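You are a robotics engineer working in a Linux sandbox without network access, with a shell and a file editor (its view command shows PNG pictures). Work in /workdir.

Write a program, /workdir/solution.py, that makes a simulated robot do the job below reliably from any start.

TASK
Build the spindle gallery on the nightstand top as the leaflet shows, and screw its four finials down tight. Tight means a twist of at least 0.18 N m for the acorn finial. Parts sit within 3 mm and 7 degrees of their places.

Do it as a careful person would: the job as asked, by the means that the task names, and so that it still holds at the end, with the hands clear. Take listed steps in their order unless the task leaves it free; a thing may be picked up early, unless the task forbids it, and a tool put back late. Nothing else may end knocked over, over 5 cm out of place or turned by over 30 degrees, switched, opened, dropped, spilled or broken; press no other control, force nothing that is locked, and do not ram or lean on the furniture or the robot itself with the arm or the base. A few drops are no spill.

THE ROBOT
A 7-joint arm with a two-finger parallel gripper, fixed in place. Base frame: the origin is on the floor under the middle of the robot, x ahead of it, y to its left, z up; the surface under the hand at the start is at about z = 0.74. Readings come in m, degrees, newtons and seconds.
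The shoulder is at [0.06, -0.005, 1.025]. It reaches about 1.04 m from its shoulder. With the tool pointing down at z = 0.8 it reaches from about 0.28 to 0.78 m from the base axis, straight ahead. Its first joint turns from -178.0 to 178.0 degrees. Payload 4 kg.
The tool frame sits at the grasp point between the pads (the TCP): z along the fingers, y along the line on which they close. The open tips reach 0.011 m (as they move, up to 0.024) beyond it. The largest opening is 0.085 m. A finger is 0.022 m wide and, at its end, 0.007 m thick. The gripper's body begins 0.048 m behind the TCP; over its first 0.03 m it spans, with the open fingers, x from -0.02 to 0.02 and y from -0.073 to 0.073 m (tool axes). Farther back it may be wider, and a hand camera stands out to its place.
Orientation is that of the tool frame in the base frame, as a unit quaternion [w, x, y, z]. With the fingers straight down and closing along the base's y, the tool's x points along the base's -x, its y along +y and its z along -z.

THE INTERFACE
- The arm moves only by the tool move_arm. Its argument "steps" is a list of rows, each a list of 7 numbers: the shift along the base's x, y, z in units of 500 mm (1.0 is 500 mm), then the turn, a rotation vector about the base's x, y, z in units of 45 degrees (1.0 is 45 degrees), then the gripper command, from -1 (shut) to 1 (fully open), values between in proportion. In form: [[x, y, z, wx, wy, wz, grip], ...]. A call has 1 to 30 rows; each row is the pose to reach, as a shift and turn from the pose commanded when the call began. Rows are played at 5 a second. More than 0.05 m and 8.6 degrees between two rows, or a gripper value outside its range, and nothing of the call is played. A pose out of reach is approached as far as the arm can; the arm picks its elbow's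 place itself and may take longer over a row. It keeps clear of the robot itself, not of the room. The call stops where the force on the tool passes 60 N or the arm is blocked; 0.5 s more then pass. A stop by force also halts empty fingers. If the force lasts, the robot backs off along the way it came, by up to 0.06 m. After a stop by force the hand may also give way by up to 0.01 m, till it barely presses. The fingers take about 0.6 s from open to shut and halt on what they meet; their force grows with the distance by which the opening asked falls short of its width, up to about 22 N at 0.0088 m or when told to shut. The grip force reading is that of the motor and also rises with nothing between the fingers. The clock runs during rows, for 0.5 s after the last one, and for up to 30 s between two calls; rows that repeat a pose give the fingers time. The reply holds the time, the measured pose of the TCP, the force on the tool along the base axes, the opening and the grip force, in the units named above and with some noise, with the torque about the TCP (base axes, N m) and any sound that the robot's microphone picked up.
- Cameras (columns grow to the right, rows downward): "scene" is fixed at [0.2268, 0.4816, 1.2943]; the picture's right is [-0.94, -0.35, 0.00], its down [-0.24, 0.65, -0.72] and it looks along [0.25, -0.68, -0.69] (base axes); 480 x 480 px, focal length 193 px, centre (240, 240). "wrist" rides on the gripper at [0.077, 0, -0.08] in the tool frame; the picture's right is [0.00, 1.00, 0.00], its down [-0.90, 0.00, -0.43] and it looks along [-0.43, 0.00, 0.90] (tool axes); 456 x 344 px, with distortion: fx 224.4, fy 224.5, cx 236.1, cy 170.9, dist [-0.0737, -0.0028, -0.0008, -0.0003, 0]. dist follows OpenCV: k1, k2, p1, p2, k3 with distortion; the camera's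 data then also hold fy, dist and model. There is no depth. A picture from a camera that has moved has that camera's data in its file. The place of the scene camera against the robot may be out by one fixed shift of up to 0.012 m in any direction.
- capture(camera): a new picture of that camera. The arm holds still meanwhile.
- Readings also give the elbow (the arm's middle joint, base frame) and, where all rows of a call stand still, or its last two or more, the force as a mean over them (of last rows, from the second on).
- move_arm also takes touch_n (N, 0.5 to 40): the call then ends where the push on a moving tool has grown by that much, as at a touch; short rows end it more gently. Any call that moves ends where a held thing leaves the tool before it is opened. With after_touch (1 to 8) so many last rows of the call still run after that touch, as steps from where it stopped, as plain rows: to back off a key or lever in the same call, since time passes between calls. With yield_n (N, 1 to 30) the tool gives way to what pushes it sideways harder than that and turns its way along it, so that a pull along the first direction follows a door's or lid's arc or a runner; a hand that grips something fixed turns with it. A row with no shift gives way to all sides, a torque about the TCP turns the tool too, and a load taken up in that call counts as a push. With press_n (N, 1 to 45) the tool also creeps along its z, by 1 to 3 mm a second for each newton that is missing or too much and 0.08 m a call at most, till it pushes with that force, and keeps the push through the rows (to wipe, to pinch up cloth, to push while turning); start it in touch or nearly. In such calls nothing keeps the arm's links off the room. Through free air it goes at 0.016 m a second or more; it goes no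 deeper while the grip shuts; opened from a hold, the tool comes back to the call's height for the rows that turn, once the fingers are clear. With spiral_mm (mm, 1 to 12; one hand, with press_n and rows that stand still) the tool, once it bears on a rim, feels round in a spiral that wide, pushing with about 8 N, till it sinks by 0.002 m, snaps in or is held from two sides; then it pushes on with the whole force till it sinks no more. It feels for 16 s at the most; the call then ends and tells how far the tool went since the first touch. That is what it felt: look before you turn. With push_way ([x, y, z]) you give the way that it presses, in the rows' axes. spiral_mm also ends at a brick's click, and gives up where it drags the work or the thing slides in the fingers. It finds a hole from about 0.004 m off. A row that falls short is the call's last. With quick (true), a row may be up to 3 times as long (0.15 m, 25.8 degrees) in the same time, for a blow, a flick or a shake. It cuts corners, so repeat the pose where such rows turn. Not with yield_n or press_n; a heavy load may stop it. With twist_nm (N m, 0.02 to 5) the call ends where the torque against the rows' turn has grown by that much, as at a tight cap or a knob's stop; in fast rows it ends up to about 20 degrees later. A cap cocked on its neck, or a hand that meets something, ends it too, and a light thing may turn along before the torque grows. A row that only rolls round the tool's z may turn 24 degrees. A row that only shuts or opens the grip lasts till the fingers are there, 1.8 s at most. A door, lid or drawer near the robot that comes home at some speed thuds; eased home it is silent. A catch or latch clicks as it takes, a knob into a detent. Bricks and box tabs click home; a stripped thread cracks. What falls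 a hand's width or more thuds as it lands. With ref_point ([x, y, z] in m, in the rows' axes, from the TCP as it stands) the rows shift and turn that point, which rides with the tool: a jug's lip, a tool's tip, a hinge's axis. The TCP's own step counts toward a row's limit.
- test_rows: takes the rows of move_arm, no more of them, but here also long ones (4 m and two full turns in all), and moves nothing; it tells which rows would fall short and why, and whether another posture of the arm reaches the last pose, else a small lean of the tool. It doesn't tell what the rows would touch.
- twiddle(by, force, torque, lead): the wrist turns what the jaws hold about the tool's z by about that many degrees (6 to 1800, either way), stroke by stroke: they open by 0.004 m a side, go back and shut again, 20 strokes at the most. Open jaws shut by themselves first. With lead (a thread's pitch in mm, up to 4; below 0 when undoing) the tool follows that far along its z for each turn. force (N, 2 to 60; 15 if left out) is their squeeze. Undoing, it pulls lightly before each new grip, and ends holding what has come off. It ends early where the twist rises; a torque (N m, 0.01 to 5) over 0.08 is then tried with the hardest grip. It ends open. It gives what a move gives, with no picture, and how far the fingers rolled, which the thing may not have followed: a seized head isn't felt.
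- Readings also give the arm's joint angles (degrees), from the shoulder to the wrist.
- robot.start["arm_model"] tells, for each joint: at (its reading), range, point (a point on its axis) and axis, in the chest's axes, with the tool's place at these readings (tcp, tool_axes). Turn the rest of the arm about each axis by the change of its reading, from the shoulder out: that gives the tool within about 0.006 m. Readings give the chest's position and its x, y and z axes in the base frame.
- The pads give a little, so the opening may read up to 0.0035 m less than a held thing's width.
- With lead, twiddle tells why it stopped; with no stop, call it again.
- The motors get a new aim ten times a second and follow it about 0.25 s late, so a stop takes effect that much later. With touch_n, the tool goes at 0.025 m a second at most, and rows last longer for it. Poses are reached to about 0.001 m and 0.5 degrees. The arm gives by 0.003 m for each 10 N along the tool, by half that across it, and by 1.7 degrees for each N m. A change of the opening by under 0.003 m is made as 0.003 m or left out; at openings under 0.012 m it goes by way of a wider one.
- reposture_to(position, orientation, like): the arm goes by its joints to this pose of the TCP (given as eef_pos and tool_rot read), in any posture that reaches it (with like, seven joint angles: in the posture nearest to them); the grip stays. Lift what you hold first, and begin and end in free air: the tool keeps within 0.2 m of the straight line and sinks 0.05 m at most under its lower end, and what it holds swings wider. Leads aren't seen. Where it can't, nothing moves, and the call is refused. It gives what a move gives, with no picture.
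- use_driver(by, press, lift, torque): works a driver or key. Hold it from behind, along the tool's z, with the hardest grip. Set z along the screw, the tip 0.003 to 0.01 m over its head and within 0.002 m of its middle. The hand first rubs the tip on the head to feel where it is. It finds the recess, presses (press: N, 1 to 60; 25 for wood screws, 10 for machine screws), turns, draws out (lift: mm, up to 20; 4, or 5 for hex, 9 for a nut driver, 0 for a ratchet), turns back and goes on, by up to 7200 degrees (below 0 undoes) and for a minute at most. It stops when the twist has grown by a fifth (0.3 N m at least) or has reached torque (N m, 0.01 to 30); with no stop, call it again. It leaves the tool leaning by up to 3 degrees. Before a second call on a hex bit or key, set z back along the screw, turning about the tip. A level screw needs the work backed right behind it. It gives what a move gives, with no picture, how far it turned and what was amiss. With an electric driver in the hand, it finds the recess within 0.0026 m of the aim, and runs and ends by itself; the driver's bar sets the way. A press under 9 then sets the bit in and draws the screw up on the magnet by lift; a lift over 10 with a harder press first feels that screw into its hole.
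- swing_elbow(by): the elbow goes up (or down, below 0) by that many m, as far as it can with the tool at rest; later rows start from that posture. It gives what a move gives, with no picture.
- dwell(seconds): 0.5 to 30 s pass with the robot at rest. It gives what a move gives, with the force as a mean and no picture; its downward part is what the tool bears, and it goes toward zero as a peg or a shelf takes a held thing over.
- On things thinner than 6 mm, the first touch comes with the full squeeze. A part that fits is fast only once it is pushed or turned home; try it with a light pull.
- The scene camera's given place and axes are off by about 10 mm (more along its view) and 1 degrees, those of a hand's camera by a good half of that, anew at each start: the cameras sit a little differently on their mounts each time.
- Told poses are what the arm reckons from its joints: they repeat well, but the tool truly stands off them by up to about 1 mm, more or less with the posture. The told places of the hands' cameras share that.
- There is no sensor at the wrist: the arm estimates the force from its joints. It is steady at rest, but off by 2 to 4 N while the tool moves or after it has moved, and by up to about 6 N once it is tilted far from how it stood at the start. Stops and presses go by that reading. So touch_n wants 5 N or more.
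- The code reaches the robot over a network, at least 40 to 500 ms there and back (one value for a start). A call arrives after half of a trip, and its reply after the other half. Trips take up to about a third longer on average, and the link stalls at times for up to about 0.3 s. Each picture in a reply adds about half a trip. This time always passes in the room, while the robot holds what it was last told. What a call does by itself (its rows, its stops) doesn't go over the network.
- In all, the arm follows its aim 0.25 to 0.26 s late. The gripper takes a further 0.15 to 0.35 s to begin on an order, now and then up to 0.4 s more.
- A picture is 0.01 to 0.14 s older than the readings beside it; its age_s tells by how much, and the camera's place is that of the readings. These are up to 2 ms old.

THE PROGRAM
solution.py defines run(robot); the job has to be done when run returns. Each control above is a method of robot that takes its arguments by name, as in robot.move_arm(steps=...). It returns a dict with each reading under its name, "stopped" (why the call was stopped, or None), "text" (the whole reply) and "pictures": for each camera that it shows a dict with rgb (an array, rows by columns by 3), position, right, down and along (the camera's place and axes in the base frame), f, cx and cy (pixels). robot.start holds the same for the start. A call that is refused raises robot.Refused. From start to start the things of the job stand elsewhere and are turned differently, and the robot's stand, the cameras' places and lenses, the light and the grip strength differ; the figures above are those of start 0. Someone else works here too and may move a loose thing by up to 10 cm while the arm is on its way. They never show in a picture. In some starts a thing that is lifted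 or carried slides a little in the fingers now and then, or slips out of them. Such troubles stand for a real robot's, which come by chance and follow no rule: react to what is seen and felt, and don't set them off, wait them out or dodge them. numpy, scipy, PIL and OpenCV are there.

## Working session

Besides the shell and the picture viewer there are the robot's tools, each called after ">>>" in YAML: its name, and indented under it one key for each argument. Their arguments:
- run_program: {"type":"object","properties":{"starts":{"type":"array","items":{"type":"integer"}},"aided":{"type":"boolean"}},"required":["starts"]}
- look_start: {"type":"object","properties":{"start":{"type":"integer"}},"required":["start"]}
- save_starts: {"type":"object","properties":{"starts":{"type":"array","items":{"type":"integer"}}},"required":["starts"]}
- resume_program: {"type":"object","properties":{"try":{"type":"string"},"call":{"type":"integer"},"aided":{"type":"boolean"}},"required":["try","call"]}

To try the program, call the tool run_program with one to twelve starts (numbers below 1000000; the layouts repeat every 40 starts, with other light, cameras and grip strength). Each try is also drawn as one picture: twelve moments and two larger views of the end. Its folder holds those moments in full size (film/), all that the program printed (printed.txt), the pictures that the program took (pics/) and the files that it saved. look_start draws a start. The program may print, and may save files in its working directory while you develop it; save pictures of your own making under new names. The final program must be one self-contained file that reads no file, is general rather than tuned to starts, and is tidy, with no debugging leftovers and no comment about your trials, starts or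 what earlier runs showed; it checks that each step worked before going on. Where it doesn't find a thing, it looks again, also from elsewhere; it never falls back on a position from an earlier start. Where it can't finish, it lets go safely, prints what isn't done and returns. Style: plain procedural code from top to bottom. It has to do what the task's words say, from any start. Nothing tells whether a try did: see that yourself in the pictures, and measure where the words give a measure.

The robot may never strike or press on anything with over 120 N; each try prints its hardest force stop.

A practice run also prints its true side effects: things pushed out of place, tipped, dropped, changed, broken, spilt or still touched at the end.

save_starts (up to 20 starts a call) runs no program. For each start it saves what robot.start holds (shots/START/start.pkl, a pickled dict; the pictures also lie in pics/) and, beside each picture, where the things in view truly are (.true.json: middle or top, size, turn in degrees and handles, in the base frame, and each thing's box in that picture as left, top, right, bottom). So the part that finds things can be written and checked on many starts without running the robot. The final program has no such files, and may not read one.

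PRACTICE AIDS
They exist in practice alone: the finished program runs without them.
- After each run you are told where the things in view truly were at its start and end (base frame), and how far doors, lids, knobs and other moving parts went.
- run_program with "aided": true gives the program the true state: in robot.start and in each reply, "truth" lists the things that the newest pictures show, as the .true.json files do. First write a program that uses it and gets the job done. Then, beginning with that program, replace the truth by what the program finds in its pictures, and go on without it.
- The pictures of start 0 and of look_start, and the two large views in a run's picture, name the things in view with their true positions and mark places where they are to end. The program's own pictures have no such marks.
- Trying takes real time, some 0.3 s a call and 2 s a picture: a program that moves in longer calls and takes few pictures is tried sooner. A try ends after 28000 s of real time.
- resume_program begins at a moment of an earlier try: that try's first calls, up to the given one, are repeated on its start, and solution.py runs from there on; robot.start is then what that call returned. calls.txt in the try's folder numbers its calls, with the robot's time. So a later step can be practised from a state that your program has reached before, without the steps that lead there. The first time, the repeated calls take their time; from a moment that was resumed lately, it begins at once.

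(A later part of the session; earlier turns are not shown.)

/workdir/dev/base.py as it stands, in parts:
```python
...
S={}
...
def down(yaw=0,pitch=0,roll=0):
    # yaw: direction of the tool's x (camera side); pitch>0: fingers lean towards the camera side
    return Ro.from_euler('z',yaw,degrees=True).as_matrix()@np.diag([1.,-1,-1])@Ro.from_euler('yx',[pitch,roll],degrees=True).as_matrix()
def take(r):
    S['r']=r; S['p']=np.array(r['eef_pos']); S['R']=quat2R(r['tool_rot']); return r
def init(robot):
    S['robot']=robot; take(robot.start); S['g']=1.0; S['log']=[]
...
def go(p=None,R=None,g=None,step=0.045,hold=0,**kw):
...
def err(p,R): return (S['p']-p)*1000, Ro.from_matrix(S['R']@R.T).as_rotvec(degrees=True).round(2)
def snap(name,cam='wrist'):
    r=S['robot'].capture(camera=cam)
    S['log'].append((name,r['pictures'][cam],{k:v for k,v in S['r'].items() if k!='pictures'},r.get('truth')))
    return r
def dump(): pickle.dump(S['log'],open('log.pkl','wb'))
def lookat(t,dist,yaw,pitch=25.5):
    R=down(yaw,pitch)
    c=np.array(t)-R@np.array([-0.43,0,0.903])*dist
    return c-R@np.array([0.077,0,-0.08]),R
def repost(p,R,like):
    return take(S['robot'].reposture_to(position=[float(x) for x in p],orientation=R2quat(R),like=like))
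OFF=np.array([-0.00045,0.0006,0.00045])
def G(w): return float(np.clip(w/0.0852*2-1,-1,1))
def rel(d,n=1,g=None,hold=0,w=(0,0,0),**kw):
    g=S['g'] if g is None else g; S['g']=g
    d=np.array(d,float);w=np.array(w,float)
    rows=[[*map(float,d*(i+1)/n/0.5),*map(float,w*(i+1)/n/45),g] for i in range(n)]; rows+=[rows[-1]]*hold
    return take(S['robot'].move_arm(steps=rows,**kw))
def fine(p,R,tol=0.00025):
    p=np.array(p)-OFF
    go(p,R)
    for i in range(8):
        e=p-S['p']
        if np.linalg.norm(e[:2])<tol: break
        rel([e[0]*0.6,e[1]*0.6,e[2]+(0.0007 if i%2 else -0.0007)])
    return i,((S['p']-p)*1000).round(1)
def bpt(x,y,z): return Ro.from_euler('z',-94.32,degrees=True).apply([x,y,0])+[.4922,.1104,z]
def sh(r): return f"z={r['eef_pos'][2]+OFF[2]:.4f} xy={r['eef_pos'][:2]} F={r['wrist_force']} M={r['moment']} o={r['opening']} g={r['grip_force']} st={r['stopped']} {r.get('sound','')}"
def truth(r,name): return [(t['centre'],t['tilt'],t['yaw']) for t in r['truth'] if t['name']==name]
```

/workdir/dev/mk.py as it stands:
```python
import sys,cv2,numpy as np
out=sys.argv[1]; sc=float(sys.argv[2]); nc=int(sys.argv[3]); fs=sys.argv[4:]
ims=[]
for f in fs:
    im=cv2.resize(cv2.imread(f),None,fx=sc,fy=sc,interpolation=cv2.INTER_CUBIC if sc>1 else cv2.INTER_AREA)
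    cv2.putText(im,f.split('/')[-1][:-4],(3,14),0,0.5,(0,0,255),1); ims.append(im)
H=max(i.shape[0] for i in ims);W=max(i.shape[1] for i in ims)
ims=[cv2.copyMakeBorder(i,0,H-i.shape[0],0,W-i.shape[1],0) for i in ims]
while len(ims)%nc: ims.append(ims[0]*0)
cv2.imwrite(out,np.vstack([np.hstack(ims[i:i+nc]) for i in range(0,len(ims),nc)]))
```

>>> run_program:
  starts: [0]
  aided: true

```text
start 0: the program ran to its end; ended at 147 s after 117 calls; force stops 0; side effects: none; picture: runs/008_start0/film.png
truly, at the start (base frame, m): nightstand top middle [0.492, 0.109, 0.787], turned -94.0 degrees; corner post middle [0.529, -0.34, 0.765], turned 30.0 degrees; corner post middle [0.313, -0.436, 0.765], turned -121.0 degrees; corner post middle [0.277, -0.248, 0.765], turned 37.0 degrees; corner post middle [0.319, -0.071, 0.765], turned 179.0 degrees; turned spindle middle [0.345, 0.42, 0.783], turned -90.0 degrees; turned spindle middle [0.345, 0.375, 0.783], turned -90.0 degrees; turned spindle middle [0.345, 0.33, 0.783], turned -90.0 degrees; turned spindle middle [0.39, 0.42, 0.783], turned -90.0 degrees; turned spindle middle [0.39, 0.375, 0.783], turned -90.0 degrees; turned spindle middle [0.39, 0.33, 0.783], turned -90.0 degrees; turned spindle middle [0.435, 0.42, 0.783], turned -90.0 degrees; turned spindle middle [0.435, 0.375, 0.783], turned -90.0 degrees; turned spindle middle [0.435, 0.33, 0.783], turned -90.0 degrees; long rail middle [0.33, 0.109, 0.748], turned -77.0 degrees; short rail middle [0.433, -0.094, 0.748], turned -2.0 degrees
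truly, at the end (base frame, m): nightstand top middle [0.492, 0.109, 0.787], turned -94.0 degrees; corner post middle [0.553, -0.031, 0.783], turned 31.0 degrees; corner post middle [0.313, -0.436, 0.765], turned -121.0 degrees; corner post middle [0.277, -0.248, 0.765], turned 37.0 degrees; corner post middle [0.319, -0.071, 0.765], turned 179.0 degrees; turned spindle middle [0.345, 0.42, 0.783], turned -90.0 degrees; turned spindle middle [0.345, 0.375, 0.783], turned -90.0 degrees; turned spindle middle [0.345, 0.33, 0.783], turned -90.0 degrees; turned spindle middle [0.39, 0.42, 0.783], turned -90.0 degrees; turned spindle middle [0.39, 0.375, 0.783], turned -90.0 degrees; turned spindle middle [0.39, 0.33, 0.783], turned -90.0 degrees; turned spindle middle [0.435, 0.42, 0.783], turned -90.0 degrees; turned spindle middle [0.435, 0.375, 0.783], turned -90.0 degrees; turned spindle middle [0.435, 0.33, 0.783], turned -90.0 degrees; long rail middle [0.33, 0.109, 0.748], turned -77.0 degrees; short rail middle [0.433, -0.094, 0.748], turned -2.0 degrees
 -0.2,  0.1]))
z=0.8661 xy=[0.5538, -0.0311] F=[-0.7, 0.1, -0.1] M=[0.05, -0.07, 0.21] o=0.0207 g=21.8 st=None  [ -0.4763  -0.86   -12.85  ]
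OFF 1.5 0 (1, array([-0.2,  0.1, -0.4]))
z=0.8802 xy=[0.5558, -0.0301] F=[-1.1, -0.3, 1.0] M=[0.01, -0.21, 0.16] o=0.0207 g=21.8 st=stopped in row 7: the force on the tool changed by as much as was asked; the commanded pose now lies on the row's line, as far along as the tool got  [1.5237 0.14   1.25  ]
OFF -1.5 0 (7, array([0.1, 0. , 1. ]))
z=0.8676 xy=[0.5529, -0.0304] F=[-0.2, 0.7, 1.7] M=[-0.11, -0.06, 0.09] o=0.0207 g=21.7 st=None  [ -1.3763  -0.16   -11.35  ]
OFF 2 0 (0, array([-0.2, -0.1, -0.4]))
z=0.8799 xy=[0.5562, -0.0297] F=[-0.7, 0.1, 0.9] M=[-0.03, -0.22, 0.14] o=0.0207 g=21.4 st=stopped in row 7: the force on the tool changed by as much as was asked; the commanded pose now lies on the row's line, as far along as the tool got  [1.9237 0.54   0.95  ]
OFF 0 2 (7, array([-0.2,  0.1, -0.8]))
z=0.8801 xy=[0.5541, -0.0281] F=[0.0, 0.3, 0.2] M=[-0.07, -0.08, 0.0] o=0.0207 g=21.3 st=stopped in row 6: the force on the tool changed by as much as was asked; the commanded pose now lies on the row's line, as far along as the tool got  [-0.1763  2.14    1.15  ]
OFF 3 0 (7, array([-0.1, -0.6,  1. ]))
z=0.8800 xy=[0.5572, -0.0305] F=[-0.9, 0.0, 0.0] M=[-0.13, -0.08, 0.09] o=0.0207 g=21.9 st=stopped in row 8: the force on the tool changed by as much as was asked; the commanded pose now lies on the row's line, as far along as the tool got  [ 2.9237 -0.26    1.05  ]
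(2, array([ 0.1, -0.1,  0.9]))
z=0.8677 xy=[0.5538, -0.0304] F=[-0.5, 1.9, 0.2] M=[-0.35, -0.05, 0.12] o=0.0207 g=21.9 st=None 
z=0.8075 xy=[0.5537, -0.0305] F=[0.3, 0.5, 1.5] M=[-0.19, 0.21, 0.13] o=0.0207 g=22.0 st=None 
clock: 143.6
eef_pos: [0.5539, -0.0307, 0.8034]
tool_rot: [0.0, 0.999, -0.04, 0.0]
wrist_force: [0.4, -0.4, 1.4]
moment: [-0.08, 0.16, 0.13]
opening: 0.0207
grip_force: 22.0
joint angles: [-7.3, 41.7, -5.8, 94.9, 5.5, 43.7, -5.6]
elbow: [0.336, -0.041, 1.34]
joints allow a turn about the tool's z of: [220.0, -230.0]
chest position: [0.0001, -0.0001, 1.0249]
chest axes: [[1.0, 0.0, 0.0], [0.0, 1.0, 0.0], [0.0, 0.0, 1.0]]
stopped in row 9: the force on the tool changed by as much as was asked; the commanded pose now lies on the row's line, as far along as the tool got
[([0.553, -0.031, 0.783], 0, 31.0), ([0.313, -0.436, 0.765], 0, -121.0), ([0.277, -0.248, 0.765], 0, 37.0), ([0.319, -0.071, 0.765], 0, 179.0)] [([0.492, 0.109, 0.787], 0, -94.0)]
```

```bash
cd /workdir; head -24 runs/008_start0/printed.txt;  python3 dev/mk.py dev/o.png 1 4 $(ls runs/008_start0/pics/*wrist.png | tail -n +2 | sed -n '1,6p;16,17p')
```

```text
(3, array([-0.2,  0. , -0.6]))
(7, array([ 0. , -0.1,  1.1]))
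clock: 25.8
eef_pos: [0.5295, -0.3402, 0.7856]
tool_rot: [0.001, 0.999, -0.038, 0.0]
wrist_force: [-0.2, -0.4, -1.2]
mean force: [-0.28, -0.47, -1.3]
moment: [-0.02, -0.06, 0.11]
opening: 0.0207
grip_force: 21.9
joint angles: [-38.8, 51.9, -5.4, 75.7, 5.4, 52.6, 28.0]
elbow: [0.3139, -0.212, 1.285]
joints allow a turn about the tool's z of: [240.0, -180.0]
chest position: [0.0001, -0.0001, 1.0249]
chest axes: [[1.0, 0.0, 0.0], [0.0, 1.0, 0.0], [0.0, 0.0, 1.0]]
OFF 0 0 (5, array([-0.1,  0. , -0.5]))
z=0.8666 xy=[0.554, -0.0302] F=[-0.7, -0.9, 0.7] M=[0.17, -0.29, 0.24] o=0.0207 g=21.3 st=None  [ -0.2763   0.04   -12.35  ]
OFF 0.5 0 (0, array([-0.2, -0.2, -0.4]))
z=0.8666 xy=[0.5543, -0.0303] F=[-1.1, 1.6, 1.4] M=[-0.25, -0.24, 0.24] o=0.0207 g=22.1 st=None  [  0.0237  -0.06   -12.35  ]
OFF 1 0 (1, array([ 0. ,  0.1, -0.7]))
z=0.8664 xy=[0.5547, -0.0301] F=[0.7, 0.0, -0.2] M=[-0.04, 0.02, 0.1] o=0.0207 g=22.0 st=None  [  0.4237   0.14   -12.55  ]
OFF -1 0 (7, array([ 0.1, -0.2, -0.8]))
z=0.8657 xy=[0.5532, -0.0305] F=[1.5, 0.5, 2.0] M=[-0.19, -0.37, 0.25] o=0.0207 g=21.8 st=None  [ -1.0763  -0.26   -13.25  ]
OFF 0 1 (3, array([-0.2, -0.2, -0.6]))
```

View /workdir/dev/o.png

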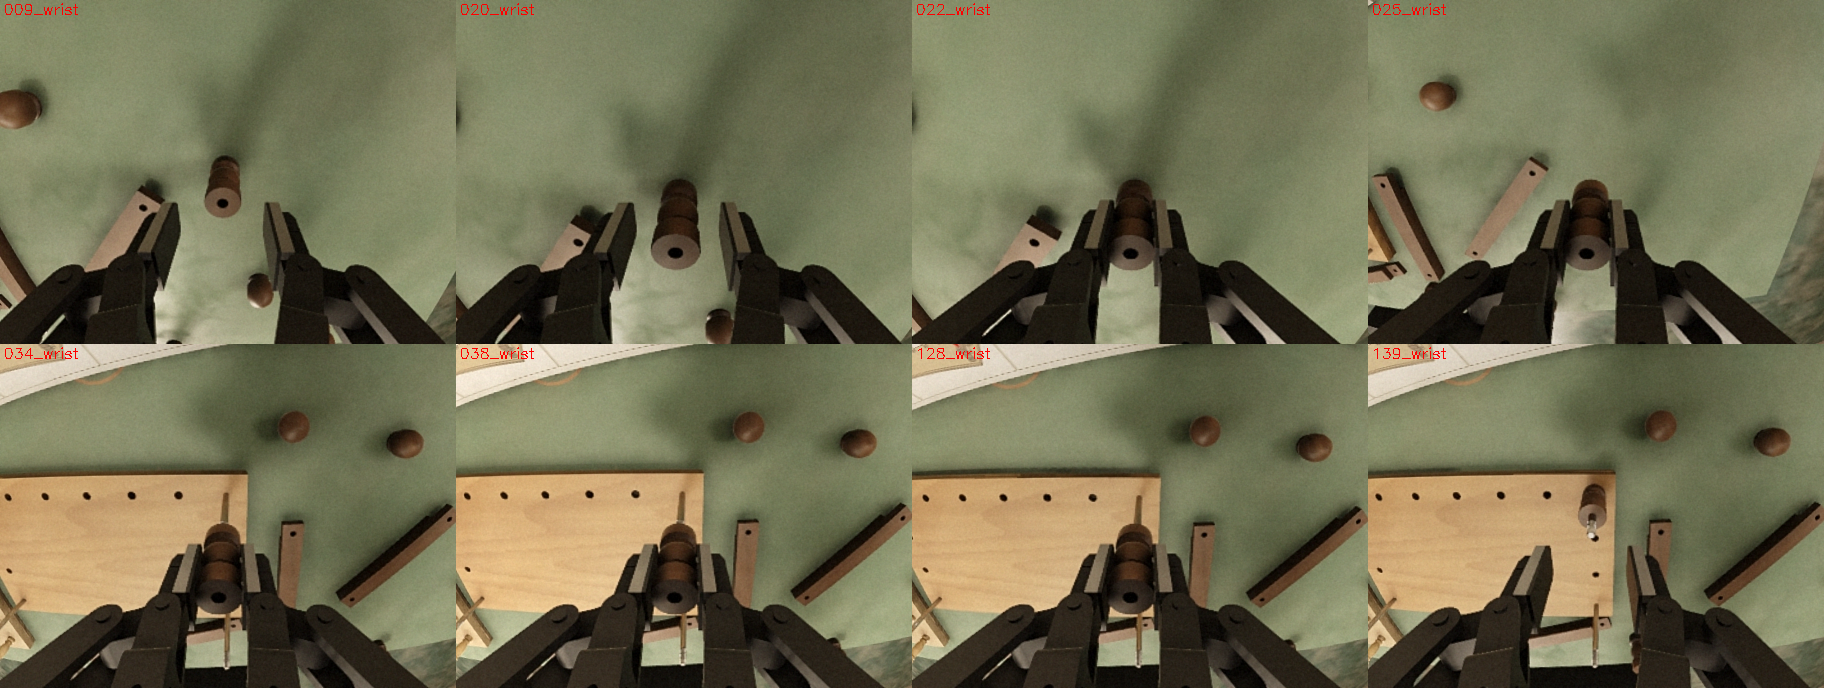

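```bash
cd /workdir; cat >> dev/base.py <<'E'
def orth(M):
    u,s,v=np.linalg.svd(M);return u@v
def cam(c,dC=(6.776,2.572,5.452),dR=(.477,.743,-.016)):
    R=orth(np.c_[c['right'],c['down'],c['along']]);C=c['position']+R@np.array(dC)/1000
    return C,R@Ro.from_rotvec(dR,degrees=True).as_matrix()
def proj(c,P,**k):
    C,R=cam(c,**k)
    d=(np.asarray(P)-C)@R; x=d[...,0]/d[...,2];y=d[...,1]/d[...,2]
    k1,k2,p1,p2,k3=c['dist'];r=x*x+y*y;s=1+k1*r+k2*r*r
    x,y=x*s+2*p1*x*y+p2*(r+2*x*x),y*s+p1*(r+2*y*y)+2*p2*x*y
    return np.stack([c['cx']+c['f']*x,c['cy']+c['fy']*y],-1)
def hole(c,P):
    X,Y=np.meshgrid(np.arange(-8,8.1,.25),np.arange(-8,8.1,.25))
    uv=proj(c,np.array(P)+np.dstack([X,Y,X*0])/1000).astype('f4')
    g=cv2.remap(c['rgb'][:,:,0].astype('f4'),uv[...,0],uv[...,1],cv2.INTER_LINEAR)
    m=g<0.55*np.median(g); n,lab,st,ce=cv2.connectedComponentsWithStats(m.astype('u1'))
    j=1+np.argmin(np.linalg.norm(ce[1:]-32,axis=1)+100*(st[1:,4]<150)); m=lab==j
    return np.array(P)+np.array([X[m].mean(),Y[m].mean(),0])/1000
def pic(n='p'): return snap(n)['pictures']['wrist']
def hop(p,R,z=0.92,g=None):
    go([*S['p'][:2],max(z,S['p'][2])]); go([*p[:2],z],R,g); go(p,R)
E
cat dev/base.py > solution.py; cat >> solution.py <<'E'
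def run(robot):
    init(robot); t0=time.time()
    R=down(-4.3)
    r=repost([0.45,-0.2,1.0],R,[-12,20,0,90,0,70,0])
    for P,(x,y) in zip([[.529,-.34],[.313,-.436],[.277,-.248],[.319,-.071]],[(.135,.072),(-.135,.072),(.135,-.072),(-.135,-.072)]):
        hop([*P,0.83],R,g=G(0.045)); P=hole(pic(),[*P,0.79]); P[2]=0.785; print(P,fine(P,R))
        go(g=-1,hold=1)
        T=bpt(x,y,0.834+0.045); hop(T+[0,0,0.004],R); fine(T+[0,0,0.004],R)
        r=rel([0,0,-0.015],15,touch_n=6); print(sh(r))
        r=rel([0,0,-0.060],15,touch_n=8); print(sh(r))
        r=rel([0,0,-0.010],10,touch_n=6); print(sh(r))
        go(g=G(0.04),hold=1)
    H=[[x,0.072] for x in (-.09,-.045,0,.045,.09)]+[[x,y] for x in (-.135,.135) for y in(-.024,.024)]
    SP=[[x,y] for x in (.435,.39,.345) for y in (.33,.375,.42)]
    for k,(P,(x,y)) in enumerate(zip(SP,H)):
        Rp=down(0); Rq=down(-4.3+(90 if k<5 else 0))
        P=np.array([P[0]-0.0003,P[1]+0.0008,0.805])
        hop(P+[0,0,0.045],Rp,g=G(0.03)); 
        if k<2: pic('spre')
        fine(P,Rp); r=go(g=-1,hold=1); print('grip',sh(r))
        r=rel([0,0,0.012],6); print('lift',sh(r)); rel([0,0,0.07],3)
        if k<2: pic('sheld')
        T=bpt(x,y,0.758+0.054); hop(T+[0,0,0.004],Rq)
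        for dx,dy in ([(1,0),(-1,0),(0,1),(0,-1),(1.5,0),(-1.5,0),(0,1.5),(2,0),(0,-2),(2.5,0)] if k==0 else []):
            print('OFF',dx,dy,fine(T+[dx/1000,dy/1000,0.003],Rq))
            r=rel([0,0,-0.013],13,touch_n=6); print(sh(r), (S['p']+OFF-T)*1000)
            r=rel([0,0,T[2]+0.006-S['p'][2]],4)
        fine(T+[0,0,0.003],Rq)
        if k<2: pic('sover')
        r=rel([0,0,-0.013],13,touch_n=6); print('ins',sh(r),(S['p']+OFF-T)*1000)
        go(g=G(0.03),hold=1); r=rel([0,0,0.05],3)
        if k<2: pic('sdone')
    p,R=lookat([.492,.109,.78],0.26,0,10); hop(p,R); r=snap('all'); print(truth(r,'turned spindle'),truth(r,'nightstand top'))
    dump()
E
```

```text
(no output)
```

>>> run_program:
  starts: [0]
  aided: true

```text
start 0: the program ran to its end; ended at 550 s after 407 calls; force stops 0; side effects: none; picture: runs/009_start0/film.png
truly, at the start (base frame, m): nightstand top middle [0.492, 0.109, 0.787], turned -94.0 degrees; corner post middle [0.529, -0.34, 0.765], turned 30.0 degrees; corner post middle [0.313, -0.436, 0.765], turned -121.0 degrees; corner post middle [0.277, -0.248, 0.765], turned 37.0 degrees; corner post middle [0.319, -0.071, 0.765], turned 179.0 degrees; turned spindle middle [0.345, 0.42, 0.783], turned -90.0 degrees; turned spindle middle [0.345, 0.375, 0.783], turned -90.0 degrees; turned spindle middle [0.345, 0.33, 0.783], turned -90.0 degrees; turned spindle middle [0.39, 0.42, 0.783], turned -90.0 degrees; turned spindle middle [0.39, 0.375, 0.783], turned -90.0 degrees; turned spindle middle [0.39, 0.33, 0.783], turned -90.0 degrees; turned spindle middle [0.435, 0.42, 0.783], turned -90.0 degrees; turned spindle middle [0.435, 0.375, 0.783], turned -90.0 degrees; turned spindle middle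 [0.435, 0.33, 0.783], turned -90.0 degrees; long rail middle [0.33, 0.109, 0.748], turned -77.0 degrees; short rail middle [0.433, -0.094, 0.748], turned -2.0 degrees
truly, at the end (base frame, m): nightstand top middle [0.492, 0.11, 0.787], turned -94.0 degrees; corner post middle [0.554, -0.03, 0.783], turned 31.0 degrees; corner post middle [0.574, 0.239, 0.783], turned -119.0 degrees; corner post middle [0.41, -0.019, 0.783], turned 35.0 degrees; corner post middle [0.43, 0.25, 0.783], turned 178.0 degrees; turned spindle middle [0.506, -0.027, 0.783], turned -98.0 degrees; turned spindle middle [0.458, -0.023, 0.783], turned -95.0 degrees; turned spindle middle [0.526, 0.242, 0.783], turned -94.0 degrees; turned spindle middle [0.478, 0.246, 0.783], turned -94.0 degrees; turned spindle middle [0.557, 0.014, 0.783], turned -4.0 degrees; turned spindle middle [0.561, 0.059, 0.783], turned -5.0 degrees; turned spindle middle [0.564, 0.104, 0.783], turned -4.0 degrees; turned spindle middle [0.567, 0.149, 0.783], turned -4.0 degrees; turned spindle middle [0.571, 0.194, 0.783], turned -2.0 degrees; long rail middle [0.33, 0.109, 0.748], turned -77.0 degrees; short rail middle [0.433, -0.094, 0.748], turned -2.0 degrees
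054 xy=[0.5579, 0.0146] F=[-0.5, -1.7, 2.8] M=[0.16, 0.01, 0.17] o=0.0132 g=21.8 st=stopped in row 13: the force on the tool changed by as much as was asked; the commanded pose now lies on the row's line, as far along as the tool got  [ 0.234  -0.0322 -6.55  ]
grip z=0.8053 xy=[0.3901, 0.4201] F=[-0.6, 0.2, -0.3] M=[-0.15, -0.1, 0.17] o=0.0132 g=22.1 st=None 
lift z=0.8177 xy=[0.3902, 0.4201] F=[0.0, 1.1, -1.3] M=[-0.26, 0.0, -0.07] o=0.0132 g=21.6 st=None 
ins z=0.8053 xy=[0.4786, 0.2468] F=[-0.3, -0.6, 0.2] M=[0.07, -0.01, 0.19] o=0.0132 g=21.7 st=stopped in row 13: the force on the tool changed by as much as was asked; the commanded pose now lies on the row's line, as far along as the tool got  [-0.2873  0.5757 -6.65  ]
grip z=0.8054 xy=[0.3452, 0.33] F=[-0.9, -0.2, -0.7] M=[0.02, -0.06, 0.1] o=0.0132 g=21.3 st=None 
lift z=0.8177 xy=[0.3454, 0.3297] F=[-1.6, -1.2, -1.6] M=[0.03, -0.28, -0.03] o=0.0132 g=21.7 st=None 
ins z=0.8054 xy=[0.5268, 0.2427] F=[-0.2, -0.5, 1.2] M=[-0.04, 0.09, 0.12] o=0.0132 g=22.4 st=stopped in row 13: the force on the tool changed by as much as was asked; the commanded pose now lies on the row's line, as far along as the tool got  [ 0.0491  0.0914 -6.55  ]
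grip z=0.8041 xy=[0.3449, 0.375] F=[0.1, 0.3, 0.5] M=[-0.09, 0.06, 0.02] o=0.0132 g=21.5 st=None 
lift z=0.8159 xy=[0.3456, 0.3754] F=[0.1, -0.7, -0.4] M=[-0.07, -0.02, 0.0] o=0.0132 g=21.5 st=None 
ins z=0.8039 xy=[0.4583, -0.023] F=[-1.9, -0.5, 1.0] M=[0.08, -0.33, 0.27] o=0.0132 g=22.0 st=stopped in row 13: the force on the tool changed by as much as was asked; the commanded pose now lies on the row's line, as far along as the tool got  [-0.2491  0.0086 -8.05  ]
grip z=0.8058 xy=[0.3447, 0.4206] F=[-1.2, 0.2, -1.4] M=[-0.07, -0.25, 0.28] o=0.0132 g=21.8 st=None 
lift z=0.8179 xy=[0.3452, 0.4205] F=[-0.3, 1.0, -2.1] M=[-0.19, -0.14, -0.04] o=0.0132 g=22.1 st=None 
ins z=0.8105 xy=[0.5066, -0.0268] F=[-1.4, 0.6, 1.6] M=[-0.11, -0.03, 0.21] o=0.0132 g=22.1 st=stopped in row 9: the force on the tool changed by as much as was asked; the commanded pose now lies on the row's line, as far along as the tool got  [ 0.1873 -0.1757 -1.45  ]
[([0.506, -0.027, 0.783], 0, -98.0), ([0.458, -0.023, 0.783], 0, -95.0), ([0.526, 0.242, 0.783], 0, -94.0), ([0.478, 0.246, 0.783], 0, -94.0), ([0.557, 0.014, 0.783], 0, -4.0), ([0.561, 0.059, 0.783], 0, -5.0), ([0.564, 0.104, 0.783], 0, -4.0), ([0.567, 0.149, 0.783], 0, -4.0), ([0.571, 0.194, 0.783], 0, -2.0)] [([0.492, 0.11, 0.787], 0, -94.0)]
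```

```bash
cd /workdir; cut -c1-150 runs/009_start0/printed.txt | head -44;  python3 dev/mk.py dev/o.png 1 4 $(ls runs/009_start0/pics/*wrist.png | tail -n 9 | sed -n '1,4p;6,9p'); tail -1 runs/009_start0/calls.txt
```

```text
[ 0.5285 -0.3401  0.785 ] (1, array([-0.1, -0.1, -1.1]))
z=0.8690 xy=[0.5543, -0.0301] F=[-1.4, 1.2, 0.6] M=[-0.07, -0.09, 0.06] o=0.0207 g=21.9 st=None 
z=0.8088 xy=[0.5541, -0.0301] F=[0.1, -1.3, 0.7] M=[0.13, 0.02, 0.19] o=0.0207 g=21.9 st=None 
z=0.8020 xy=[0.5539, -0.0303] F=[-0.2, -0.1, 1.6] M=[-0.14, 0.04, 0.09] o=0.0207 g=21.5 st=stopped in row 10: the force on the tool changed by as much
[ 0.3129 -0.4363  0.785 ] (7, array([-0.3, -0.3, -0.1]))
z=0.8677 xy=[0.5742, 0.239] F=[-1.4, 1.2, 1.0] M=[-0.15, -0.33, 0.19] o=0.0216 g=21.5 st=None 
z=0.8085 xy=[0.5744, 0.2393] F=[-1.6, -0.1, -0.6] M=[-0.01, -0.31, 0.1] o=0.0216 g=21.8 st=None 
z=0.8029 xy=[0.5742, 0.2392] F=[-1.4, 0.8, 0.0] M=[-0.16, -0.12, 0.13] o=0.0216 g=21.7 st=stopped in row 10: the force on the tool changed by as much 
[ 0.2767 -0.2479  0.785 ] (4, array([ 0.2, -0.1,  0.6]))
z=0.8690 xy=[0.4104, -0.0196] F=[-1.4, 1.3, 0.8] M=[-0.23, -0.2, 0.17] o=0.0213 g=21.7 st=None 
z=0.8090 xy=[0.4103, -0.019] F=[-0.8, 0.7, 0.4] M=[-0.16, -0.07, 0.18] o=0.0213 g=21.8 st=None 
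z=0.8031 xy=[0.4098, -0.0193] F=[0.0, -0.3, 0.7] M=[0.05, 0.0, 0.25] o=0.0213 g=21.8 st=stopped in row 9: the force on the tool changed by as much as 
[ 0.3187 -0.0703  0.785 ] (7, array([-0.1,  0.2,  0. ]))
z=0.8690 xy=[0.4312, 0.25] F=[0.8, -0.6, -0.2] M=[0.01, 0.06, 0.04] o=0.0213 g=22.4 st=None 
z=0.8088 xy=[0.4313, 0.2497] F=[-0.5, 0.5, 1.5] M=[0.02, -0.02, 0.14] o=0.0213 g=21.5 st=None 
z=0.8029 xy=[0.4316, 0.25] F=[-0.9, 0.5, 1.7] M=[-0.16, -0.13, 0.09] o=0.0213 g=21.4 st=stopped in row 10: the force on the tool changed by as much as
grip z=0.8057 xy=[0.4353, 0.3299] F=[-0.7, 0.9, -1.5] M=[-0.18, -0.14, 0.15] o=0.0132 g=21.4 st=None 
lift z=0.8171 xy=[0.4351, 0.3301] F=[-0.7, 0.4, -1.5] M=[-0.1, -0.13, -0.08] o=0.0132 g=22.1 st=None 
OFF 1 0 (7, array([ 0.1, -0. ,  0.8]))
z=0.8107 xy=[0.5717, 0.1944] F=[-0.3, -0.8, 0.3] M=[0.07, 0.03, 0.05] o=0.0132 g=21.1 st=stopped in row 10: the force on the tool changed by as much a
OFF -1 0 (4, array([0.1, 0.2, 0.7]))
z=0.8057 xy=[0.5709, 0.1941] F=[-0.4, -0.4, 1.2] M=[0.1, -0.07, 0.27] o=0.0132 g=21.8 st=stopped in row 13: the force on the tool changed by as much a
OFF 0 1 (7, array([-0.2,  0.2,  0. ]))
z=0.8058 xy=[0.5708, 0.1943] F=[-0.9, -1.3, 1.4] M=[-0.07, -0.1, 0.11] o=0.0132 g=21.8 st=stopped in row 13: the force on the tool changed by as much 
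OFF 0 -1 (5, array([ 0.1, -0.1, -0.6]))
z=0.8058 xy=[0.5714, 0.1941] F=[-0.6, 1.0, 1.4] M=[-0.09, -0.06, 0.02] o=0.0132 g=21.3 st=stopped in row 13: the force on the tool changed by as much 
OFF 1.5 0 (0, array([-0.2, -0. ,  0.2]))
z=0.8120 xy=[0.5728, 0.1941] F=[-0.3, -0.3, 0.3] M=[0.05, -0.08, 0.01] o=0.0132 g=21.9 st=stopped in row 7: the force on the tool changed by as much a
OFF -1.5 0 (1, array([ 0.1, -0. , -1.3]))
z=0.8123 xy=[0.5693, 0.1941] F=[-1.2, -0.1, 0.6] M=[0.0, -0.2, 0.14] o=0.0132 g=21.9 st=stopped in row 7: the force on the tool changed by as much as 
OFF 0 1.5 (2, array([ 0.2, -0.1,  1.4]))
z=0.8058 xy=[0.5709, 0.1945] F=[-2.3, -2.2, 3.9] M=[0.05, -0.16, -0.05] o=0.0132 g=21.8 st=None  [-0.3249  0.3792 -6.15  ]
OFF 2 0 (7, array([-0.4,  0.7,  1.2]))
z=0.8122 xy=[0.5736, 0.1943] F=[-0.3, 0.6, 1.3] M=[-0.23, -0.06, 0.04] o=0.0132 g=21.7 st=stopped in row 7: the force on the tool changed by as much a
OFF 0 -2 (7, array([0.9, 0.1, 0.9]))
z=0.8125 xy=[0.5714, 0.1919] F=[-0.1, 0.6, 0.6] M=[-0.21, 0.04, -0.05] o=0.0132 g=21.8 st=stopped in row 8: the force on the tool changed by as much a
OFF 2.5 0 (2, array([0.2, 0.1, 1.5]))
z=0.8121 xy=[0.5735, 0.1939] F=[0.3, -0.7, 1.6] M=[0.07, 0.13, 0.15] o=0.0132 g=21.9 st=stopped in row 8: the force on the tool changed by as much as 
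ins z=0.8105 xy=[0.5713, 0.1944] F=[-0.3, -2.5, -1.2] M=[0.29, 0.11, 0.09] o=0.0132 g=21.6 st=stopped in row 8: the force on the tool changed by as mu
grip z=0.8056 xy=[0.4349, 0.3753] F=[-0.2, 0.1, -0.1] M=[-0.02, -0.05, 0.01] o=0.0132 g=21.5 st=None 
lift z=0.8176 xy=[0.4353, 0.3751] F=[0.0, -0.5, -2.2] M=[-0.07, -0.1, 0.02] o=0.0132 g=21.8 st=None 
ins z=0.8058 xy=[0.5679, 0.1491] F=[0.3, -0.5, 0.1] M=[-0.05, 0.15, 0.18] o=0.0132 g=21.6 st=stopped in row 13: the force on the tool changed by as mu
grip z=0.8040 xy=[0.4351, 0.4202] F=[-0.1, 0.6, 0.2] M=[-0.19, -0.07, 0.11] o=0.0132 g=21.8 st=None 
lift z=0.8154 xy=[0.4348, 0.4207] F=[-0.2, -0.2, -1.0] M=[0.05, -0.14, -0.09] o=0.0132 g=21.8 st=None 
407 549.8 s capture
```

View /workdir/dev/o.png

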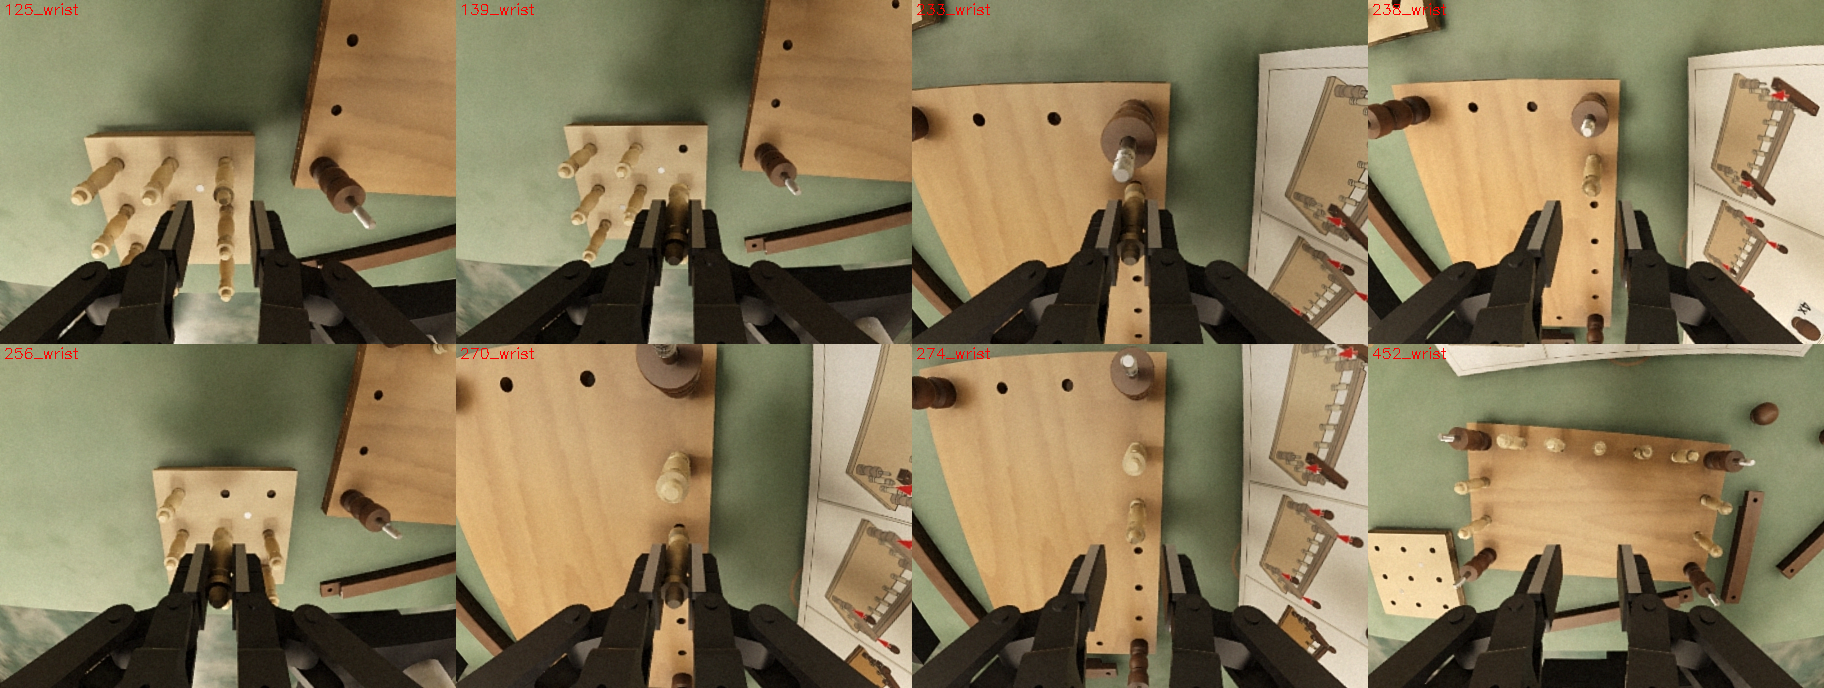

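```bash
cd /workdir; cat >> dev/base.py <<'E'
def yawof(d): return np.degrees(np.arctan2(d[1],d[0]))
E
cat dev/base.py > solution.py; cat >> solution.py <<'E'
def run(robot):
    S['robot']=robot; S['g']=G(0.045); S['log']=[]; take(robot.dwell(seconds=0.5))
    for c,yaw,half,zt,off,A,B in [([.33,.109],103,.135,.748,0.045,(-.135,.072),(.135,.072)),([.433,-.094],-2,.072,.756,0,(.135,.072),(.135,-.072)),([.455,-.226],-43,.072,.756,0,(-.135,.072),(-.135,-.072))]:
        u=np.array([np.cos(np.radians(yaw)),np.sin(np.radians(yaw)),0]); c=np.array([*c,zt])
        p,R=lookat(c,0.2 if half<.1 else .22,yaw if half<.1 else yaw-90,10); hop(p,R,g=G(0.045)); im=pic('rail')
        a,b=hole(im,c+u*half),hole(im,c-u*half); print(a,b,np.linalg.norm(a-b))
        u=(a-b)/np.linalg.norm(a-b); P=(a+b)/2+u*off; P[2]=0.7655; R=down(yawof(u))
        hop(P+[0,0,.02],R); print(fine(P,R),err(P,R)); dz=S['p'][2]+OFF[2]-0.74; pic('at')
        r=go(g=-1,hold=1); print(sh(r)); pic('grip'); r=rel([0,0,0.13],6); print(sh(r)); pic('held')
        A=bpt(*A,0.834);B=bpt(*B,0.834);u=(A-B)/np.linalg.norm(A-B);T=(A+B)/2+u*off+[0,0,dz];R=down(yawof(u))
        hop(T+[0,0,.004],R); print(fine(T+[0,0,.004],R),err(T,R)); pic('over')
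        r=rel([0,0,-0.018],18,touch_n=6); print('ins',sh(r),(S['p']+OFF-T)*1000); pic('in')
        r=rel([0,0,-0.018],18,touch_n=6); print('ins',sh(r),(S['p']+OFF-T)*1000); pic('in')
        r=rel([0,0,-0.008],16,touch_n=12); print('ins',sh(r),(S['p']+OFF-T)*1000)
        go(g=G(0.04),hold=1); r=rel([0,0,0.06],3); r=snap('done'); print(truth(r,'long rail'),truth(r,'short rail'))
    dump()
E
```

```text
(no output)
```

>>> resume_program:
  try: "009_start0"
  call: 407
  aided: true

```text
start 0: the program ran to its end; ended at 675 s after 98 calls; force stops 0; side effects: none; picture: runs/010_start0/film.png
truly, at the start (base frame, m): nightstand top middle [0.492, 0.109, 0.787], turned -94.0 degrees; corner post middle [0.529, -0.34, 0.765], turned 30.0 degrees; corner post middle [0.313, -0.436, 0.765], turned -121.0 degrees; corner post middle [0.277, -0.248, 0.765], turned 37.0 degrees; corner post middle [0.319, -0.071, 0.765], turned 179.0 degrees; turned spindle middle [0.345, 0.42, 0.783], turned -90.0 degrees; turned spindle middle [0.345, 0.375, 0.783], turned -90.0 degrees; turned spindle middle [0.345, 0.33, 0.783], turned -90.0 degrees; turned spindle middle [0.39, 0.42, 0.783], turned -90.0 degrees; turned spindle middle [0.39, 0.375, 0.783], turned -90.0 degrees; turned spindle middle [0.39, 0.33, 0.783], turned -90.0 degrees; turned spindle middle [0.435, 0.42, 0.783], turned -90.0 degrees; turned spindle middle [0.435, 0.375, 0.783], turned -90.0 degrees; turned spindle middle [0.435, 0.33, 0.783], turned -90.0 degrees; long rail middle [0.33, 0.109, 0.748], turned -77.0 degrees; short rail middle [0.433, -0.094, 0.748], turned -2.0 degrees
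truly, at the end (base frame, m): nightstand top middle [0.492, 0.11, 0.787], turned -94.0 degrees; corner post middle [0.554, -0.03, 0.783], turned 31.0 degrees; corner post middle [0.574, 0.239, 0.783], turned -119.0 degrees; corner post middle [0.41, -0.019, 0.783], turned 35.0 degrees; corner post middle [0.431, 0.25, 0.783], turned 178.0 degrees; turned spindle middle [0.506, -0.027, 0.783], turned -98.0 degrees; turned spindle middle [0.458, -0.023, 0.783], turned -95.0 degrees; turned spindle middle [0.571, 0.194, 0.783], turned -2.0 degrees; long rail middle [0.564, 0.104, 0.816], turned -94.0 degrees; short rail middle [0.482, -0.025, 0.816], turned -4.0 degrees; short rail middle [0.503, 0.244, 0.816], turned -5.0 degrees; leaflet middle [0.764, 0.07, 0.873], turned -85.0 degrees
 0.5514 -26.2   ]
[([0.564, 0.105, 0.816], 0, -94.0)] [([0.433, -0.094, 0.748], 0, -2.0)]
[ 0.505  -0.0954  0.756 ] [ 0.3611 -0.0911  0.756 ] 0.14401639747726167
(0, array([ 0.2, -0. ,  0. ])) (array([ 0.6328, -0.6303, -0.4   ]), array([-0.23,  0.  , -0.13]))
z=0.7656 xy=[0.4339, -0.0937] F=[-0.6, 0.8, -0.9] M=[-0.04, -0.15, 0.04] o=0.0219 g=21.8 st=None 
z=0.8963 xy=[0.4342, -0.0941] F=[-0.8, 0.1, -1.0] M=[0.02, -0.08, 0.03] o=0.0219 g=22.2 st=None 
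(2, array([0.2, 0.1, 0.9])) (array([ 0.6691, -0.4835,  4.45  ]), array([ 0.12,  0.11, -0.04]))
ins z=0.8463 xy=[0.4831, -0.0251] F=[-0.7, -0.9, 0.0] M=[0.1, -0.12, 0.17] o=0.0219 g=21.4 st=None  [  0.6191  -0.2835 -13.2   ]
ins z=0.8337 xy=[0.4833, -0.0253] F=[0.4, -1.0, 1.5] M=[0.11, 0.08, 0.23] o=0.0219 g=21.7 st=stopped in row 16: the force on the tool changed by as much as was asked; the commanded pose now lies on the row's line, as far along as the tool got  [  0.8191  -0.4835 -25.9   ]
ins z=0.8335 xy=[0.4833, -0.0254] F=[0.9, -1.4, 0.9] M=[0.14, 0.18, 0.2] o=0.0219 g=22.0 st=stopped in row 13: the force on the tool changed by as much as was asked; the commanded pose now lies on the row's line, as far along as the tool got  [  0.8191  -0.5835 -26.    ]
[([0.564, 0.104, 0.816], 0, -94.0)] [([0.482, -0.025, 0.816], 0, -4.0)]
[ 0.5069 -0.2743  0.756 ] [ 0.4014 -0.1764  0.756 ] 0.1439894464048875
(6, array([ 0.2,  0.1, -0. ])) (array([ 0.6618, -0.5424, -0.5   ]), array([ 0.36, -0.02, -0.22]))
z=0.7653 xy=[0.4544, -0.226] F=[-0.9, 1.5, -2.0] M=[-0.32, -0.26, 0.2] o=0.0219 g=22.1 st=None 
z=0.8955 xy=[0.4542, -0.226] F=[-0.9, -0.8, -1.8] M=[0.09, -0.2, 0.17] o=0.0219 g=22.7 st=None 
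(7, array([-0.4,  0.7,  0.5])) (array([0.0309, 0.0835, 4.05  ]), array([-0.46,  0.02, -0.15]))
ins z=0.8458 xy=[0.5027, 0.2449] F=[0.3, -0.1, 0.2] M=[-0.13, -0.07, 0.22] o=0.0219 g=21.8 st=None  [ -0.1191   0.4835 -13.7   ]
ins z=0.8337 xy=[0.5028, 0.245] F=[-0.8, 0.2, 0.2] M=[-0.03, -0.07, 0.23] o=0.0219 g=21.7 st=stopped in row 17: the force on the tool changed by as much as was asked; the commanded pose now lies on the row's line, as far along as the tool got  [ -0.0191   0.5835 -25.8   ]
ins z=0.8335 xy=[0.5028, 0.2451] F=[-1.2, 0.2, 0.1] M=[-0.05, -0.13, 0.18] o=0.0219 g=21.9 st=stopped in row 15: the force on the tool changed by as much as was asked; the commanded pose now lies on the row's line, as far along as the tool got  [ -0.0191   0.6835 -25.9   ]
[([0.564, 0.104, 0.816], 0, -94.0)] [([0.482, -0.025, 0.816], 0, -4.0)]
```

```bash
cd /workdir; cut -c1-170 runs/010_start0/printed.txt | head -9;  python3 dev/mk.py dev/o.png 0.9 4 $(ls runs/010_start0/pics/*wrist.png | tail -n 24 | sed -n '1p;4,5p;8,9p;12,13p;16p'); tail -1 runs/010_start0/calls.txt
```

```text
[0.3003 0.2412 0.748 ] [ 0.3595 -0.021   0.748 ] 0.2688751991612342
(2, array([0.2, 0.1, 0.5])) (array([ 0.6081, -0.4975,  0.1   ]), array([ 0.16,  0.02, -0.06]))
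z=0.7659 xy=[0.3207, 0.1536] F=[-1.4, 0.0, 0.4] M=[-0.07, -0.18, 0.17] o=0.0219 g=22.4 st=None 
z=0.8967 xy=[0.3208, 0.1534] F=[-1.0, 0.4, -0.7] M=[-0.04, -0.14, 0.16] o=0.0219 g=22.4 st=None 
(1, array([ 0.1,  0.2, -0.4])) (array([ 0.5149, -0.4486,  3.15  ]), array([0.26, 0.56, 0.02]))
ins z=0.8456 xy=[0.568, 0.1494] F=[-0.6, 0.8, -1.0] M=[-0.03, 0.03, 0.22] o=0.0219 g=21.8 st=None  [  0.1649   0.1514 -14.4   ]
ins z=0.8339 xy=[0.5678, 0.1498] F=[-1.6, 2.4, 0.7] M=[-0.43, -0.17, 0.15] o=0.0219 g=22.4 st=stopped in row 16: the force on the tool changed by as much as was asked; th
ins z=0.8338 xy=[0.5679, 0.1498] F=[-1.5, 1.8, 1.2] M=[-0.18, -0.14, 0.19] o=0.0219 g=21.6 st=stopped in row 15: the force on the tool changed by as much as was asked; th
[([0.564, 0.105, 0.816], 0, -94.0)] [([0.433, -0.094, 0.748], 0, -2.0)]
505 674.4 s capture
```

View /workdir/dev/o.png

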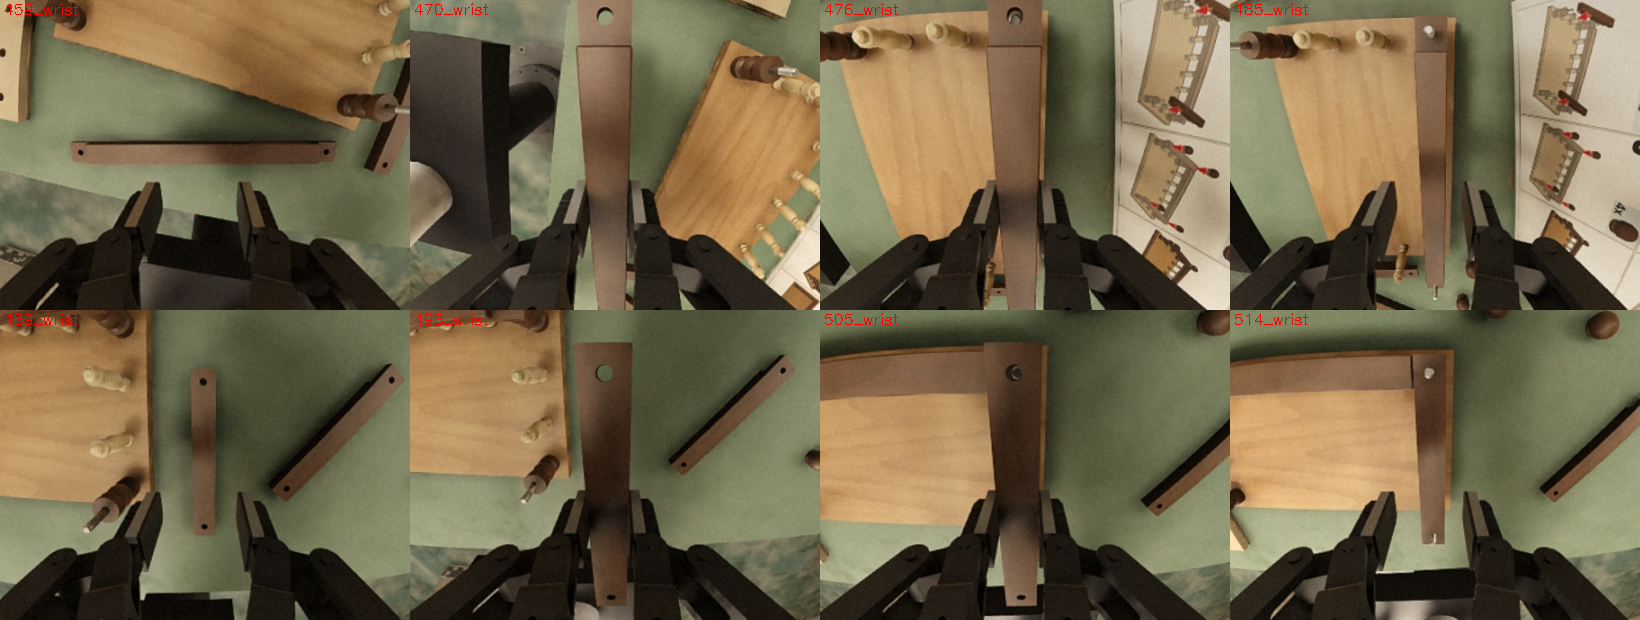

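```bash
cd /workdir; cat >> dev/base.py <<'E'
def blob(c,P):
    X,Y=np.meshgrid(np.arange(-22,22.1,.25),np.arange(-22,22.1,.25))
    uv=proj(c,np.array(P)+np.dstack([X,Y,X*0])/1000).astype('f4')
    g=cv2.remap(c['rgb'].astype('f4'),uv[...,0],uv[...,1],cv2.INTER_LINEAR)
    m=(g[...,0]-g[...,1])/(g.sum(2)+5)>0.03; n,lab,st,ce=cv2.connectedComponentsWithStats(m.astype('u1'))
    j=1+np.argmax(st[1:,4]); m=lab==j
    (x,y),r=cv2.minEnclosingCircle(np.c_[X[m],Y[m]].astype('f4')); print('r',r,x-X[m].mean(),y-Y[m].mean())
    return np.array(P)+np.array([x,y,0])/1000
E
cat dev/base.py > solution.py; cat >> solution.py <<'E'
def run(robot):
    S['robot']=robot; S['g']=G(0.045); S['log']=[]; take(robot.dwell(seconds=0.5))
    R=down(-4.3)
    for k,(P,(x,y)) in enumerate(zip([[.591,-.2006],[.402,-.362],[.61,-.095]],[(.135,.072),(-.135,.072),(.135,-.072)])):
        P=np.array([*P,0.754]); hop(P+[-0.077,0,0.08],R,g=G(0.045)); P=blob(pic('fin'),P); print(P); P[2]=0.767
        hop(P+[0,0,0.02],R,z=0.85); fine(P,R); dz=S['p'][2]+OFF[2]-0.74; r=go(g=-1,hold=1); print(sh(r)); pic('grip')
        T=bpt(x,y,0.834+dz); hop(T+[0,0,0.004],R); print(fine(T+[0.0005*k,0,0.004],R)); pic('over')
        r=rel([0,0,-0.015],20,touch_n=6); print(sh(r),(S['p']+OFF-T)*1000); pic('on')
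        for i in range(5):
            r=take(robot.twiddle(by=[1800,720,1800][k],force=[15,15,30][k],torque=0.25,lead=1.0)); print(sh(r),(S['p']+OFF-T)*1000,r['clock'], r['text'].split('\n')[13:],[k for k in r if k not in ('text','pictures','truth')][12:]); pic('tw')
            if r['stopped']: break
        go(g=G(0.045),hold=1); rel([0,0,0.05],3); r=snap('done'); print([(t['name'],t['centre'],t['yaw']) for t in r['truth'] if t['name'] in('acorn finial','nightstand top')])
    dump()
E
```

```text
(no output)
```

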